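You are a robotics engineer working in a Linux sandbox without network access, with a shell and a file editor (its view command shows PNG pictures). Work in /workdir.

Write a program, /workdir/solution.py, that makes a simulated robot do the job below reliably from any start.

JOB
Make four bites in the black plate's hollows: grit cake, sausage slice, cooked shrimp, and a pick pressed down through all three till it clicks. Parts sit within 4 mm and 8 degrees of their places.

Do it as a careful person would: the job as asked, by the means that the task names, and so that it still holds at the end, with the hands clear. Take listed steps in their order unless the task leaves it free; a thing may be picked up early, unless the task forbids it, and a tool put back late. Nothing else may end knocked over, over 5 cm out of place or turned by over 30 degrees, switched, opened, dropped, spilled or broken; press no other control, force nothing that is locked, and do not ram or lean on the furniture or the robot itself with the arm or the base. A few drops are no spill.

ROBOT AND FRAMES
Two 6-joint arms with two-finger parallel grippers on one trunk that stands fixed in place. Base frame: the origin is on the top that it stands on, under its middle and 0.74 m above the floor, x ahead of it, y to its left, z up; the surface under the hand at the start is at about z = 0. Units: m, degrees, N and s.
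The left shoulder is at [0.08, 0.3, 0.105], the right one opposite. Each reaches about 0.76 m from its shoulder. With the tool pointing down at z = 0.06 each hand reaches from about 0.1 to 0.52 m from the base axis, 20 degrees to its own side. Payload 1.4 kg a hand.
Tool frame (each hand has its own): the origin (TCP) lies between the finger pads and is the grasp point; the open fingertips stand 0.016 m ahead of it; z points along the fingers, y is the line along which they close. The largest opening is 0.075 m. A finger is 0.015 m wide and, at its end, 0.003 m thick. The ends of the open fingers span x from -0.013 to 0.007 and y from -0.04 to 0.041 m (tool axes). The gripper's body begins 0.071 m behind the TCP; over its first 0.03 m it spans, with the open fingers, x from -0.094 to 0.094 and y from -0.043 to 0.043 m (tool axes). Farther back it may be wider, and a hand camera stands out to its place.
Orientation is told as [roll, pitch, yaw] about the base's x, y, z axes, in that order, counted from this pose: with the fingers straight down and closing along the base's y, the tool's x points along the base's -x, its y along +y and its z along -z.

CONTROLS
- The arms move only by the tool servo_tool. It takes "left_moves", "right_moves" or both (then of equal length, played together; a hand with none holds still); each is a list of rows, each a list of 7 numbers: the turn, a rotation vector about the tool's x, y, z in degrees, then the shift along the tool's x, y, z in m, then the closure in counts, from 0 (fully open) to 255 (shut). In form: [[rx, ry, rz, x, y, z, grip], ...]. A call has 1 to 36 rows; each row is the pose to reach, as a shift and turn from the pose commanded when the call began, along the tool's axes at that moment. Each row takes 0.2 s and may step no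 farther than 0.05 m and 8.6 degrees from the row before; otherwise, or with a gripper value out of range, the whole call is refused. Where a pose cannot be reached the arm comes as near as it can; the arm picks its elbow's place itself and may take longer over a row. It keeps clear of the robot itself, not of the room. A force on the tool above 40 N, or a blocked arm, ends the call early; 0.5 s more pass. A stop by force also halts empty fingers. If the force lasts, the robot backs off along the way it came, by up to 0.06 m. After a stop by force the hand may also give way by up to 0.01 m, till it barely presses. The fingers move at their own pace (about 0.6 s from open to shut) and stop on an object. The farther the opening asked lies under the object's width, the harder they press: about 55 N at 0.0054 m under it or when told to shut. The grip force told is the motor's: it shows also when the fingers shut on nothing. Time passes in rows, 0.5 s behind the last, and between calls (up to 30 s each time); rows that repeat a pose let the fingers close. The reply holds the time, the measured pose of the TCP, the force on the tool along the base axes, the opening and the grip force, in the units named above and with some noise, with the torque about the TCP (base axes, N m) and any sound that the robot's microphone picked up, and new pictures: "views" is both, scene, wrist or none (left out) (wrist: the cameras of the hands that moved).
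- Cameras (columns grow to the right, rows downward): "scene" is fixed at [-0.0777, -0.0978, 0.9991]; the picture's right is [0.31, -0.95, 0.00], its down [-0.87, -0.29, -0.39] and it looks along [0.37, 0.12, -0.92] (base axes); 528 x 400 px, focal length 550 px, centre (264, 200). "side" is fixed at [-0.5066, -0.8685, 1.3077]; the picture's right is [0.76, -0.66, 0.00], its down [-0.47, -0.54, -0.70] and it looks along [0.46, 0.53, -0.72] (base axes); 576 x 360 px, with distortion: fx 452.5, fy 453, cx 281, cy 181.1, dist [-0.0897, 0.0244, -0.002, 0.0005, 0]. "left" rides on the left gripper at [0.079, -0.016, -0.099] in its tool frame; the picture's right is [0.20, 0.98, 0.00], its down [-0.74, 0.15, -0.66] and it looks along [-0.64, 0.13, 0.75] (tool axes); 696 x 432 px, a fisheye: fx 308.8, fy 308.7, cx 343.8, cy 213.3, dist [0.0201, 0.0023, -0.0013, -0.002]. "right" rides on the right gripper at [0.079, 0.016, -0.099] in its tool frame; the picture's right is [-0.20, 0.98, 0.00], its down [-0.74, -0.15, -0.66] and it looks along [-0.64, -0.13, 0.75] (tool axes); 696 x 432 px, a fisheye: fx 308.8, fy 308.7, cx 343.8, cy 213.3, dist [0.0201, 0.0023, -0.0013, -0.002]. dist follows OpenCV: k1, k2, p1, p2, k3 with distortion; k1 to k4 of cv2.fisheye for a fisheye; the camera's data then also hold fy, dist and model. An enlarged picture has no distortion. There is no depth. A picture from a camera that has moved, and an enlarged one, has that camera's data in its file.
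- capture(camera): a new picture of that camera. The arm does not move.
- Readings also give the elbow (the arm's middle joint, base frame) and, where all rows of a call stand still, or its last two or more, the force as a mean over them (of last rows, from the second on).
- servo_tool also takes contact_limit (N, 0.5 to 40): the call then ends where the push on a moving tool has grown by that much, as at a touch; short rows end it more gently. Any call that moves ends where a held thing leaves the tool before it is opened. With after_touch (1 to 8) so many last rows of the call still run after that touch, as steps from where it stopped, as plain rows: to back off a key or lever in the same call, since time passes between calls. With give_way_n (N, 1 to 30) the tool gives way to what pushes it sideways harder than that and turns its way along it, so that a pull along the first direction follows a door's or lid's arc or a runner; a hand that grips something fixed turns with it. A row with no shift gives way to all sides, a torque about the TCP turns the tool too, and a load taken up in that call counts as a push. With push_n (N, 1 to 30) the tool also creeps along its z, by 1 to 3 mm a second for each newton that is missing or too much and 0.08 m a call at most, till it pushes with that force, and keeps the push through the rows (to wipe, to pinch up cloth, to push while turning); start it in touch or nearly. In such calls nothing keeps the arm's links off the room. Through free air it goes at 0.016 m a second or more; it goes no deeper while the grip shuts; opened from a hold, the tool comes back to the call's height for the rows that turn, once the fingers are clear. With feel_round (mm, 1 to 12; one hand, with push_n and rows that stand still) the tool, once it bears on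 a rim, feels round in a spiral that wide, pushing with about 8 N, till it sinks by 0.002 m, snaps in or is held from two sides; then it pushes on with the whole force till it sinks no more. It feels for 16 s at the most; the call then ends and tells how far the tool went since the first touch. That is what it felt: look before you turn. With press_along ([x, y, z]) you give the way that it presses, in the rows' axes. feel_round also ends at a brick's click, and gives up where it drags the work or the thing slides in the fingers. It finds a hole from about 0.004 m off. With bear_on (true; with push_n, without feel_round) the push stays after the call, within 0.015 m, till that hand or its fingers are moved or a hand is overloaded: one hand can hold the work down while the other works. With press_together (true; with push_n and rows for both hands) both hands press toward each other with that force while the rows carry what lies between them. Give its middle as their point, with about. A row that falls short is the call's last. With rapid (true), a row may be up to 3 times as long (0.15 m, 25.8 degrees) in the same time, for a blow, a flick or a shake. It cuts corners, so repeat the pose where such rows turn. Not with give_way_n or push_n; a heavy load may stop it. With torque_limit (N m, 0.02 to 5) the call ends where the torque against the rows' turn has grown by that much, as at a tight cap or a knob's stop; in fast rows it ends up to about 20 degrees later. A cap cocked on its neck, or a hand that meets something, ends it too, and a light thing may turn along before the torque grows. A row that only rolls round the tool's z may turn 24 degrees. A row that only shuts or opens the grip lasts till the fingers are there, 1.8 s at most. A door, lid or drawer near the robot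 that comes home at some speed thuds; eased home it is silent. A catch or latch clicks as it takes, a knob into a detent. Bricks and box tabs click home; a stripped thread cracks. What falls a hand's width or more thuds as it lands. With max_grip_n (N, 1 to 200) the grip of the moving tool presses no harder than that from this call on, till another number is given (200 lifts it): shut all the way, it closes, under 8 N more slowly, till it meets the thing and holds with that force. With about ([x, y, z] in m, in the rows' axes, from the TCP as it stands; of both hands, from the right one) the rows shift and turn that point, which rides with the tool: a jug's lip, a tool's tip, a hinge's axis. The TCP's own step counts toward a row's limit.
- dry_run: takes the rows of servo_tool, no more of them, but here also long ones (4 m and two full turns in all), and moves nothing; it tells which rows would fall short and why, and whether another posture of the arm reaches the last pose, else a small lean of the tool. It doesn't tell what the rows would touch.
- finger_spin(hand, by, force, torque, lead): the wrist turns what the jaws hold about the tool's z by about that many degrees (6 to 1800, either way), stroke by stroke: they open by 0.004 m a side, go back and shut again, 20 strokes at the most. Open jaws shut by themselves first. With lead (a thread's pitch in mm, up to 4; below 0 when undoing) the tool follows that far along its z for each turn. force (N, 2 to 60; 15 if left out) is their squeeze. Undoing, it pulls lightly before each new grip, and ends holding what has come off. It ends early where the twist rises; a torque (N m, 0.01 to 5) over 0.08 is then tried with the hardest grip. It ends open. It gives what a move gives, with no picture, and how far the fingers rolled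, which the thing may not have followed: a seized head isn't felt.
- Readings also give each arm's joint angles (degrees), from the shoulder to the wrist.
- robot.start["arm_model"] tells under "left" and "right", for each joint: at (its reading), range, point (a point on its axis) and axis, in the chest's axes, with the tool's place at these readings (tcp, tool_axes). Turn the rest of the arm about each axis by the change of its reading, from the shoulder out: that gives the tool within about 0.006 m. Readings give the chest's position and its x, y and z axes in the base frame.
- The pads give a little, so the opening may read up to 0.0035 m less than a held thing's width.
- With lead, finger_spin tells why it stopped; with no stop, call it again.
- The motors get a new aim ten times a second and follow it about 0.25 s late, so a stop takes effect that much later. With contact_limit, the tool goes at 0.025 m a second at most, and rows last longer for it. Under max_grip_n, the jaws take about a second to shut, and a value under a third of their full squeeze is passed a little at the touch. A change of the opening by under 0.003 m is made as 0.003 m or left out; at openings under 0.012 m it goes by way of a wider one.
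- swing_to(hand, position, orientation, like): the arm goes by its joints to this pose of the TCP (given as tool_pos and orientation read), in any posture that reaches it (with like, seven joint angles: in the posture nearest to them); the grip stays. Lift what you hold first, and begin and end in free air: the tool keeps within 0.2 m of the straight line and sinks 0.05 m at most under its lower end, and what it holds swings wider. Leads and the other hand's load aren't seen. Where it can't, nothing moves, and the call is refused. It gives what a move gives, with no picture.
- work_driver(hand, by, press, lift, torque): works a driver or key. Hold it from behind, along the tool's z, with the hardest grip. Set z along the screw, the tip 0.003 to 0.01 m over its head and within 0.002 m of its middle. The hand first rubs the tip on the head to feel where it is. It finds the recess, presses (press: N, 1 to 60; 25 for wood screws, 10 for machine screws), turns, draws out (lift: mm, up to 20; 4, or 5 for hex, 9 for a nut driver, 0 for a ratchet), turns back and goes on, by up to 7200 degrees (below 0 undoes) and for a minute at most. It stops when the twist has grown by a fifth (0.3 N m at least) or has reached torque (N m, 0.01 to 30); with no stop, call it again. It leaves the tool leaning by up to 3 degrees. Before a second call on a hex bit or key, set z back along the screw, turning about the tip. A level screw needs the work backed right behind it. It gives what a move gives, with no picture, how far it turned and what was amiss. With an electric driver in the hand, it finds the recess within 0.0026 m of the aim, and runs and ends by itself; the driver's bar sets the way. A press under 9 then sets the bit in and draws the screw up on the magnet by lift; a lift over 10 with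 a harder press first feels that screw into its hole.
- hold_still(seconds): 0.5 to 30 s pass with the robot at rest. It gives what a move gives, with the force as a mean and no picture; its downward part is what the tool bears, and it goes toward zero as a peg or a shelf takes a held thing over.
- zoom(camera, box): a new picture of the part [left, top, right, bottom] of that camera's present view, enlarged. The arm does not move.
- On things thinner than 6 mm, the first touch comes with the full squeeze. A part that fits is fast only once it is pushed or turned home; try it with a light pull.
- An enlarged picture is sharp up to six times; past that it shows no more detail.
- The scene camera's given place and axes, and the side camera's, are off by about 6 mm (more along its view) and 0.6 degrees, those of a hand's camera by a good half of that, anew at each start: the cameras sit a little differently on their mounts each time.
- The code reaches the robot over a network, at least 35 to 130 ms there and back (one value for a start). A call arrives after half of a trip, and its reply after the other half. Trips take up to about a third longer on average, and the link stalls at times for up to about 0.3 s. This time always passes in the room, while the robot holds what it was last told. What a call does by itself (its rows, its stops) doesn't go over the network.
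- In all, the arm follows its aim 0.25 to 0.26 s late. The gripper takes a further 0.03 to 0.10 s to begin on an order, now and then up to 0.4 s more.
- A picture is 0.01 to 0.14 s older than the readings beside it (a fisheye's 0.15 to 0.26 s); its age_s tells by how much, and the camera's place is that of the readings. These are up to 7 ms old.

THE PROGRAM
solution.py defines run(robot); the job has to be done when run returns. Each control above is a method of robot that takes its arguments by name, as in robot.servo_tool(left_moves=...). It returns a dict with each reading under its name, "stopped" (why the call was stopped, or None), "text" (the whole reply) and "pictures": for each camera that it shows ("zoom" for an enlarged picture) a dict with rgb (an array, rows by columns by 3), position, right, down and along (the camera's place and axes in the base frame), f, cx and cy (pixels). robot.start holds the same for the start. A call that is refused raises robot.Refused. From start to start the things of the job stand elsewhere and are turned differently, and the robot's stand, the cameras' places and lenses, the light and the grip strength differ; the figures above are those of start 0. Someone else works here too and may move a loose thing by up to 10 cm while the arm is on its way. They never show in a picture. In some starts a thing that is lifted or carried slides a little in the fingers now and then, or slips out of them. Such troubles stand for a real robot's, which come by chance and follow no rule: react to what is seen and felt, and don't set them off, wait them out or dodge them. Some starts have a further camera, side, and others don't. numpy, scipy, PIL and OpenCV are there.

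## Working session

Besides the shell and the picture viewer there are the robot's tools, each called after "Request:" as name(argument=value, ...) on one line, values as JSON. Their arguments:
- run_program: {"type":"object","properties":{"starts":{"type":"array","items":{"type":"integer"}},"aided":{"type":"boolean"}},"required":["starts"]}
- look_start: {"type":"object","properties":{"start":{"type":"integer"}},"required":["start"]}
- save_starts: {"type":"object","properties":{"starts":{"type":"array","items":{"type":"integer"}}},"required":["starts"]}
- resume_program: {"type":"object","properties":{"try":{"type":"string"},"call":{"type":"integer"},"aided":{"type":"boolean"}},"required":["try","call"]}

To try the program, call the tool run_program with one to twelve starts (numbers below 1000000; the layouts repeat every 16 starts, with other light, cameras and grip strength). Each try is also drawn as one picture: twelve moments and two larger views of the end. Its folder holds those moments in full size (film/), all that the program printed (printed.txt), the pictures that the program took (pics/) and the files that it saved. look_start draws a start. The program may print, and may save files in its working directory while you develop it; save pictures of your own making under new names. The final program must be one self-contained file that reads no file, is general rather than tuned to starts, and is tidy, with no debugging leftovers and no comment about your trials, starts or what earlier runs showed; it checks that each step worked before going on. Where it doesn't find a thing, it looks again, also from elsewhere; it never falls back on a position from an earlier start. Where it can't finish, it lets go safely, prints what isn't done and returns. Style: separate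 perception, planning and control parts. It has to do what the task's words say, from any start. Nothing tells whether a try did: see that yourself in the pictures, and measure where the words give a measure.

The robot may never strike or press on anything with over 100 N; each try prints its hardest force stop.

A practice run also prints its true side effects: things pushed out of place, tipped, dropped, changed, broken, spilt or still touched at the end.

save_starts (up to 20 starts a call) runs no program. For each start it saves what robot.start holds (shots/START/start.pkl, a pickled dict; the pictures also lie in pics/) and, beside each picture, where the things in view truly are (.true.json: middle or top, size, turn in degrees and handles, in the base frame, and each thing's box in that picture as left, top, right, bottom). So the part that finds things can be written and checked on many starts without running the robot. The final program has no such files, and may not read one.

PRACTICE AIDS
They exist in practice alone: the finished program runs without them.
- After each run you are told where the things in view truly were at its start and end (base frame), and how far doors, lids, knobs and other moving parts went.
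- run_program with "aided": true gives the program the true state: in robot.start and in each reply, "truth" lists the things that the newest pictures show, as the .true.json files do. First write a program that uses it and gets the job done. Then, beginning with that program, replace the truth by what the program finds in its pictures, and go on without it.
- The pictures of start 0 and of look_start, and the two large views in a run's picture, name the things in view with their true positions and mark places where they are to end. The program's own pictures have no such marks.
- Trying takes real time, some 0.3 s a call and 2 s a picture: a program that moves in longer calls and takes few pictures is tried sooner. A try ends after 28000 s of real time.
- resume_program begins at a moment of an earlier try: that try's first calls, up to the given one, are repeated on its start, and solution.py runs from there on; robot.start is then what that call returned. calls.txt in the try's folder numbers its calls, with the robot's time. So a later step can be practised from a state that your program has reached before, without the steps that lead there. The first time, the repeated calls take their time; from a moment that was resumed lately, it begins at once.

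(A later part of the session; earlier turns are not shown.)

```bash
cd /workdir && cat src/d2_job.py
```

```text
LOOKOUT_AZIMUTHS = np.array([40, -20, -80, 145, 100]) * DEG
FLAT = np.array([1, 1, 0, 0, 0, 1])
MOST_SETBACKS = 14
MOST_ATTEMPTS = 4  # to place a part before it is put back and taken anew


class Job:
    """Surveys the table and moves the parts one by one, checking each."""

    def __init__(self, robot):
        self.robot = robot
        self.arms = [Arm(robot, name) for name in ("right", "left")]
        self.world = World([arm.kinematics for arm in self.arms])
        self.scene_pose = camera_pose(robot.start["pictures"]["scene"])
        self.busy = None  # the arm that is not parked
        self.last_goal = None  # an arm and the posture that it was sent to
        self.move, self.in_hand = None, None  # of the part that is held
        self.came_from, self.attempts = None, 0
        self.phantoms = []  # parts that were not there when the hand came
        self.maybes = []  # doubtful finds since the last survey

    # ------------------------------------------------------------------ getting about

    def go(self, arm, posture, slack=0.003):
        """Takes an arm to a posture, with the other one parked."""
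        if self.busy is not arm:
            self.park()
            arm.aim = None
        load = load_balls(self.move.part.kind, self.in_hand) if self.move and self.move.arm is arm else ()
        self.last_goal = arm, posture
        route = plan_route(self.world.space(arm.kinematics, slack=slack), arm.angles, posture, arm.opening, load, arm.barred_leg)
        if route is None:
            raise NoWay(f"the {arm.name} arm has no free way")
        self.busy = arm
        arm.travel(route)

    def park(self):
        if self.busy:
            self.go(self.busy, parked(self.busy.kinematics))
            self.busy = None

    def shun(self):
        if self.last_goal:
            arm, posture = self.last_goal
            self.world.shunned[arm.kinematics].append(posture)

    def fold_arms(self):
        """Parks the arms before anything is known of the table: up first, then aside."""
        for arm in self.arms:
            kinematics = arm.kinematics
            folded = np.r_[arm.angles[0], parked(kinematics)[1:4], arm.angles[4:]]
            arm.travel([arm.angles, *raised(kinematics, arm.angles, 0.07), folded, parked(kinematics)])

    # ------------------------------------------------------------------ looking

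    def scene_view(self):
        return View(self.robot.capture(camera="scene")["pictures"]["scene"], self.scene_pose)

    def close_up(self, camera, whole, part):
        point = apply(part.pose, part.kind.height * UP)
        middle, half = whole.project(point), max(0.06 * whole.scale(point), 50)
        box = np.clip([middle - half, middle + half], 0, whole.rgb.shape[1::-1]).astype(int).ravel().tolist()
        return View(self.robot.zoom(camera=camera, box=box)["pictures"]["zoom"], whole.pose)

    def locate_plate(self, view):
        """The first time, the plate's size also tells how high the scene camera is."""
        first = self.world.plate is None
        guess = find_plate(TopView(view, PLATE_SIZE[2]))[0]
        fit = refine(view, PLATE_OUTLINE, guess, spread(0.01, 0.01 if first else 0.0001, 0.01, 3), (5, 4, 3, 2))
        if fit.support < SURE:
            raise Setback("the plate is not to be seen")
        self.world.move_plate(level(origin(fit.pose) * [1, 1, 0], heading(fit.pose)))
        view.pose = self.scene_pose = shifted(self.scene_pose, -origin(fit.pose) * UP)

    def locate_card(self, top):
        fit = refine(top.view, CARD_SHAPE, find_card(top)[0], spread(0.02, 0.0001, 0.01, 3), (10, 8, 6, 4, 3))
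        if fit.support > SURE:
            self.world.card = fit.pose
        elif self.world.card is None:
            raise Setback("the recipe card is not to be seen")

    def locate_part(self, view, part, reach, most_turn=24):
        """Measures a loose part; anew if it may lie at another height than was expected."""
        def measure(part, reach, most_turn):
            seen = measure_part(view, part, reach, 0.0002 if self.world.on_plate(part) else 0.001, most_turn)
            return seen, seen if part.kind is PICK else Part(part.kind, self.world.laid(seen, origin(view.pose)), seen.score)

        seen, laid = measure(part, reach, most_turn)
        if abs(origin(laid.pose)[2] - origin(part.pose)[2]) < 0.002:
            return laid
        _, again = measure(laid, 0.006, 8)
        return again if again.score > seen.score - 0.1 else seen

    def add_parts(self, camera, whole, table):
        """Adds the loose parts that a view shows, each confirmed in a close-up. What fell may also lie on a bite."""
        world = self.world
        found = find_parts(whole.without(solids(world.loose + world.placed()), 1), table)
        candidates = [(part, 0.008) for part in found if not world.behind_card(part, origin(whole.pose))]
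        candidates += [(Part(kind, world.site(hollow) @ level(KINDS[len(bite)].seat * UP)), 0.045, 180)
                       for hollow, bite in enumerate(world.bites) if bite for kind in KINDS[len(bite):-1]]
        for candidate, *reach in candidates:
            if world.short_of(candidate.kind) and not is_among(candidate, world.loose) and whole.shows(origin(candidate.pose)):
                part = self.locate_part(self.close_up(camera, whole, candidate), candidate, *reach)
                if not is_among(part, world.loose):
                    (world.loose if part.score > VERY_SURE and not is_among(part, self.phantoms) else self.maybes).append(part)

    def add_if_short(self, parts):
        for part in parts:
            if self.world.short_of(part.kind) and not is_among(part, self.world.loose):
                self.world.loose.append(part)

    def review_bite(self, whole, hollow):
        """Strikes off the parts of a bite that no longer show there, unless something covers them."""
        world = self.world
        for part in reversed(world.stack(hollow)):
            if not world.in_sight(part, origin(whole.pose)) or any(apart(part.pose, stray.pose) < 0.04 for stray in world.strays()):
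                break
            if measure_part(self.close_up("scene", whole, part), part, 0.004, 0.0002).score > SURE:
                break
            world.bites[hollow].pop()

    def survey(self):
        """Finds everything afresh with the arms parked. Parts that do not show are taken to lie where they did."""
        self.park()
        world, view = self.world, self.scene_view()
        self.locate_plate(view)
        top = TopView(view, 0.0)
        self.locate_card(top)
        earlier, world.loose, self.maybes = world.loose, world.strays(), []
        self.add_parts("scene", view, top.table)
        placed = len(world.placed())
        for hollow in range(len(HOLLOWS)):
            self.review_bite(view, hollow)
        if len(world.placed()) < placed:
            self.add_parts("scene", view, top.table)
        self.add_if_short(earlier)
        world.map_table([top, TopView(View(self.robot.start["pictures"]["scene"], self.scene_pose), 0.0)])

    def search_further(self):
        """While parts are missing, each arm swings round to uncover the table and to look for itself.

        If that does not help, the likeliest of the doubtful finds are taken on trust.
        """
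        for arm, azimuth in itertools.product(self.arms, LOOKOUT_AZIMUTHS):
            if not any(self.world.short_of(kind) for kind in KINDS):
                break
            try:
                self.go(arm, lookout(arm.kinematics, azimuth))
            except NoWay:
                continue
            whole = Snapshot(self.robot.capture(camera=arm.name)["pictures"][arm.name], arm.angles, arm.opening)
            self.add_parts("scene", self.scene_view(), None)
            self.add_parts(arm.name, hand_view(whole, arm.kinematics, arm.mount), None)
        doubts = {part: 0.1 * sum(is_among(part, [other]) for other in self.phantoms) - part.score for part in self.maybes}
        self.add_if_short(part for part in sorted(doubts, key=doubts.get) if part.score > 0.8 * SURE)

    def calibrate_arm(self, arm):
        """Finds an arm's errors from its views of the plate, and ties it to the scene camera there."""
        kinematics, plate, snapshots = arm.kinematics, self.world.plate, []
        arm.open(FULL_OPENING)
        for posture in calibration_postures(self.world.space(kinematics, slack=0.02), plate):
            with contextlib.suppress(NoWay):
                self.go(arm, posture, 0.02)
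                snapshots.append(arm.snapshot())
        self.park()
        self.locate_plate(self.scene_view())
        if len(snapshots) < 4 or apart(plate, self.world.plate) > 0.003:
            raise Setback("the plate was not seen often enough in one place")
        mount, support = find_mount(snapshots, arm.mount)
        mount, seen, misfits = calibrate(snapshots, kinematics, mount, plate, 0.012)
        if support < SURE or np.sum(misfits < 6) < len(misfits) - 1:
            kinematics.set_errors(USUAL_ERRORS[:6], USUAL_ERRORS[6:12])
            raise Setback(f"the {arm.name} hand's views of the plate do not agree")
        arm.mount, arm.calibrated, kinematics.stand = mount, True, plate @ inverse(seen) @ kinematics.stand

    def align(self, view):
        """Puts the plate where a hand's view shows it."""
        world = self.world
        fit = measure_plate(view.without(solids(world.loose + world.placed()), 8), world.plate)
        if fit.support < SURE or apart(fit.pose, world.plate) > 0.01:
            raise Setback("the plate is not where it was")
        world.move_plate(level(origin(fit.pose), heading(fit.pose)))

    def find_again(self, arm, part, reach):
        """Measures a loose part under the hand. Returns how far off it was."""
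        view = arm.look()
        if self.world.on_plate(part):
            self.align(view)
        seen = self.locate_part(view, part, reach)
        if seen.score < SURE:
            self.world.loose.remove(part)
            self.phantoms.append(part)
            raise Setback(f"a {part.kind.name} is no longer where it was")
        miss, part.pose = difference(seen.pose, part.pose), seen.pose
        return miss

    # ------------------------------------------------------------------ taking

    def choose(self, kind, hollows):
        """The next move towards this step. What lies astray on the plate comes first."""
        world, strays = self.world, self.world.strays()
        parts = strays[:1] or [part for part in world.loose if part.kind is kind]
        if not parts:
            raise Setback(f"no {kind.name} is to be found")
        lacking = world.lacking(parts[0].kind)[:len(parts)]
        if strays:
            lacking = [min(hollows, key=lambda hollow: apart(world.site(hollow), parts[0].pose))]
        move = choose_move(world, self.arms, parts, lacking, hollows, self.busy)
        if move.cost >= NO_WAY or move.part.kind is not kind or len(strays) > 1:
            move = choose_relay(world, self.arms, move.part, move.hollow)
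        if move.cost >= NO_WAY:
            raise Setback(f"a {move.part.kind.name} lies out of reach")
        return move

    def sight(self, move):
        """Brings the open hand over the part and looks. Tells whether the part lies as planned for."""
        arm, part, kind = move.arm, move.part, move.part.kind
        if self.busy is not arm:
            self.park()
        arm.open(kind.width + PLAY_TO_TAKE)
        self.go(arm, arm.kinematics.solve(hover(part.pose @ move.grip, kind)))
        miss = self.find_again(arm, part, 0.02)
        return np.linalg.norm(miss[:2]) < 0.009 and abs(miss[5]) < 10 * DEG

    def take(self, move):
        arm, part, kind = move.arm, move.part, move.part.kind
        tool = shifted(part.pose @ move.grip, 0.0007 * self.world.on_plate(part) * UP)
        if not arm.may_go(tool):
            raise NoWay(f"the {arm.name} arm would meet the robot's body")
        for height, within in ((0.005, 0.002), (0, 0.001)):
            miss = arm.settle(shifted(tool, height * UP), PAD_POINT, within, within)
            if np.linalg.norm(miss[:3]) > 0.004:
                raise Setback(f"the fingers did not get round a {kind.name}")
        if not arm.grasp(kind):
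            arm.open(kind.width + PLAY_TO_TAKE)
            raise Setback(f"the fingers did not close on a {kind.name}")
        self.world.loose.remove(part)
        self.world.retakes[kind, move.hollow] += self.world.on_plate(part)
        off_middle = (origin(inverse(arm.tool) @ part.pose) - origin(inverse(move.grip)))[1]
        self.move, self.in_hand = move, frame([0, -off_middle, 0]) @ inverse(arm.tool) @ part.pose
        self.came_from, self.attempts, tool = part.pose, 0, arm.tool
        arm.rise(kind.lift)
        self.check_load()
        if kind is PICK:
            self.came_from = level([*origin(tool @ self.in_hand)[:2], origin(part.pose)[2]])

    def check_load(self):
        """Measures how the held part sits in the fingers, and returns the rest of that view."""
        arm, kind = self.move.arm, self.move.part.kind
        view = arm.look()
        held = measure_held(view, Part(kind, arm.tool @ self.in_hand), arm.tool, arm.opening)
        if held.score > (0.8 * SURE if arm.holds(kind) else VERY_SURE):
            self.in_hand = inverse(arm.tool) @ held.pose
        elif not arm.holds(kind):
            self.move = None
            arm.open(kind.width + PLAY_TO_TAKE)
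            raise Setback(f"the {kind.name} has left the fingers")
        elif self.move.spot is not self.came_from:
            self.turn_back()
            raise NoWay(f"the {kind.name} sits askew in the fingers")
        return view.without(solids([held]), 5)

    def turn_back(self):
        """The held part is to go back to where it came from."""
        self.move = self.move._replace(hollow=None, spot=self.came_from)

    # ------------------------------------------------------------------ placing

    def target(self):
        move = self.move
        return move.spot if move.hollow is None else self.world.goal(move.part.kind, move.hollow)

    def check_bite(self, view, hollow):
        """The top part of a bite must still sit well; else it has to be placed anew."""
        for part in self.world.stack(hollow)[-1:]:
            seen = measure_part(view, part, 0.012, 0.0002)
            if seen.score < SURE:
                self.world.bites[hollow].pop()
                raise Setback(f"the {part.kind.name} of bite {hollow + 1} is not to be seen")
            if apart(seen.pose, part.pose) > 0.003 or abs(wrap(heading(seen.pose) - heading(part.pose))) > 10 * DEG:
                self.world.bites[hollow].pop()
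                self.world.loose.append(seen)
                if not self.world.accept(seen, hollow):
                    self.turn_back()
                    raise NoWay(f"the {part.kind.name} of bite {hollow + 1} has moved")
            else:
                self.world.bites[hollow][-1].pose = inverse(self.world.site(hollow)) @ nudged(part.pose, difference(seen.pose, part.pose) * FLAT / 2)

    def bring(self):
        """Carries the held part over its target and looks at both. Returns the pose for the part."""
        arm, kind = self.move.arm, self.move.part.kind
        spin, cost = choose_release(self.world.space(arm.kinematics), kind, self.target(), self.in_hand)
        if np.isinf(cost) and self.move.spot is not self.came_from:
            self.turn_back()
            raise NoWay(f"the {kind.name} cannot be left as it is held")
        self.go(arm, arm.kinematics.solve(hover(self.target() @ spin @ inverse(self.in_hand), kind)))
        view = self.check_load()
        if self.move.hollow is not None:
            self.align(view)
            self.check_bite(view, self.move.hollow)
        return self.target() @ spin

    def set_down(self, arm, tool):
        """Brings the part just over its place. It must not be pressed on, or the hand would sink as the fingers open."""
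        def lower_to(height, *tolerances):
            return height - arm.settle(shifted(tool, height * UP), origin(self.in_hand), *tolerances)[2]

        reached = lower_to(0.007)
        if reached < 0.011:
            reached = lower_to(0.0012, 0.0009, 0.003, 5)
        elif self.move.hollow is not None:
            raise Setback(f"something lies under the {self.move.part.kind.name}")
        if reached > 0.0026:
            lower_to(reached + 0.001, 0.0009, 0.003, 5)

    def thread(self, arm, tool):
        """Leads the pick's tip through the shrimp's curl and down the holes. Tells whether it went in."""
        for height, tries in ((0.046, 7), (0.03, 7), (0.021, 1)):
            miss = arm.settle(shifted(tool, height * UP), origin(self.in_hand), tries=tries)
            if np.linalg.norm(miss[:2]) > 0.0025 or miss[2] < -0.0035:
                return False
        for height, leeway in ((0.01, 0.004), (0.005, 0.005)):
            arm.slide(shifted(tool, height * UP), 0.004)
            if difference(arm.tool, tool)[2] > height + leeway:
                return False
        return True

    def set_pick(self, arm, tool):
        """Stands the pick in the holder, or presses it home in a bite."""
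        arm.snapped = False
        if not self.thread(arm, tool) or (self.move.hollow is not None and not arm.press(tool, range(3, 15 + 4 * self.attempts, 3))):
            arm.rise(PICK.lift - difference(arm.tool, tool)[2])
            raise NoWay("the pick did not go home")

    def place(self):
        """Leaves the held part at its target. It counts for a bite if it is then seen to sit well."""
        self.attempts += 1
        if self.attempts > MOST_ATTEMPTS:
            self.turn_back()
        arm, kind, hollow = self.move.arm, self.move.part.kind, self.move.hollow
        part = Part(kind, self.bring())
        tool = part.pose @ inverse(self.in_hand)
        (self.set_pick if kind is PICK else self.set_down)(arm, tool)
        self.move = None
        self.world.loose.append(part)
        if kind is PICK and hollow is not None:
            self.world.accept(part, hollow)
        arm.let_go(kind.width)
        arm.rise(kind.lift)
        arm.slide(hover(tool, kind))
        if part in self.world.loose:
            self.find_again(arm, part, 0.012)
            if hollow is not None:
                self.world.accept(part, hollow)

    # ------------------------------------------------------------------ the whole

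    def get_clear(self):
        """Lifts the hand out of the work, and puts back what it still holds."""
        if self.busy:
            height = min(origin(self.busy.kinematics.tool(self.last_goal[1]))[2], 0.14)
            self.busy.rise(max(height - origin(self.busy.tool)[2], 0.005))
        if self.move:
            self.turn_back()
            with contextlib.suppress(Setback):
                self.check_load()
        if self.move:
            self.place()

    def take_stock(self):
        """Gets clear of the work and finds out how things stand."""
        if self.world.plate is None:
            self.fold_arms()
        self.get_clear()
        self.survey()
        for arm in self.arms:
            if not arm.calibrated:
                self.calibrate_arm(arm)
        self.search_further()

    def build(self):
        for _ in range(3 * len(KINDS) * len(HOLLOWS)):
            try:
                if self.move:
                    self.place()
                elif step := self.world.next_step():
                    move = self.choose(*step)
                    if self.sight(move) and not (move.hollow is not None and self.world.accept(move.part, move.hollow)):
                        self.take(move)
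                else:
                    return
            except NoWay:
                self.shun()

    def work(self):
        """Builds until a survey finds all four bites whole."""
        for _ in range(MOST_SETBACKS):
            try:
                self.take_stock()
                if not self.world.next_step():
                    return
                self.build()
            except Setback as setback:
                print(f"Setback: {setback}.")
                self.shun()
        for _ in range(MOST_ATTEMPTS):
            with contextlib.suppress(Setback):
                self.get_clear()
                return self.park()

    def report(self):
        for hollow, bite in enumerate(self.world.bites):
            lacks = ", ".join(kind.name for kind in KINDS[len(bite):])
            print(f"Bite {hollow + 1}:", f"not done, it lacks: {lacks}." if lacks else "done.")


def run(robot):
    job = Job(robot)
    job.work()
    job.report()
```

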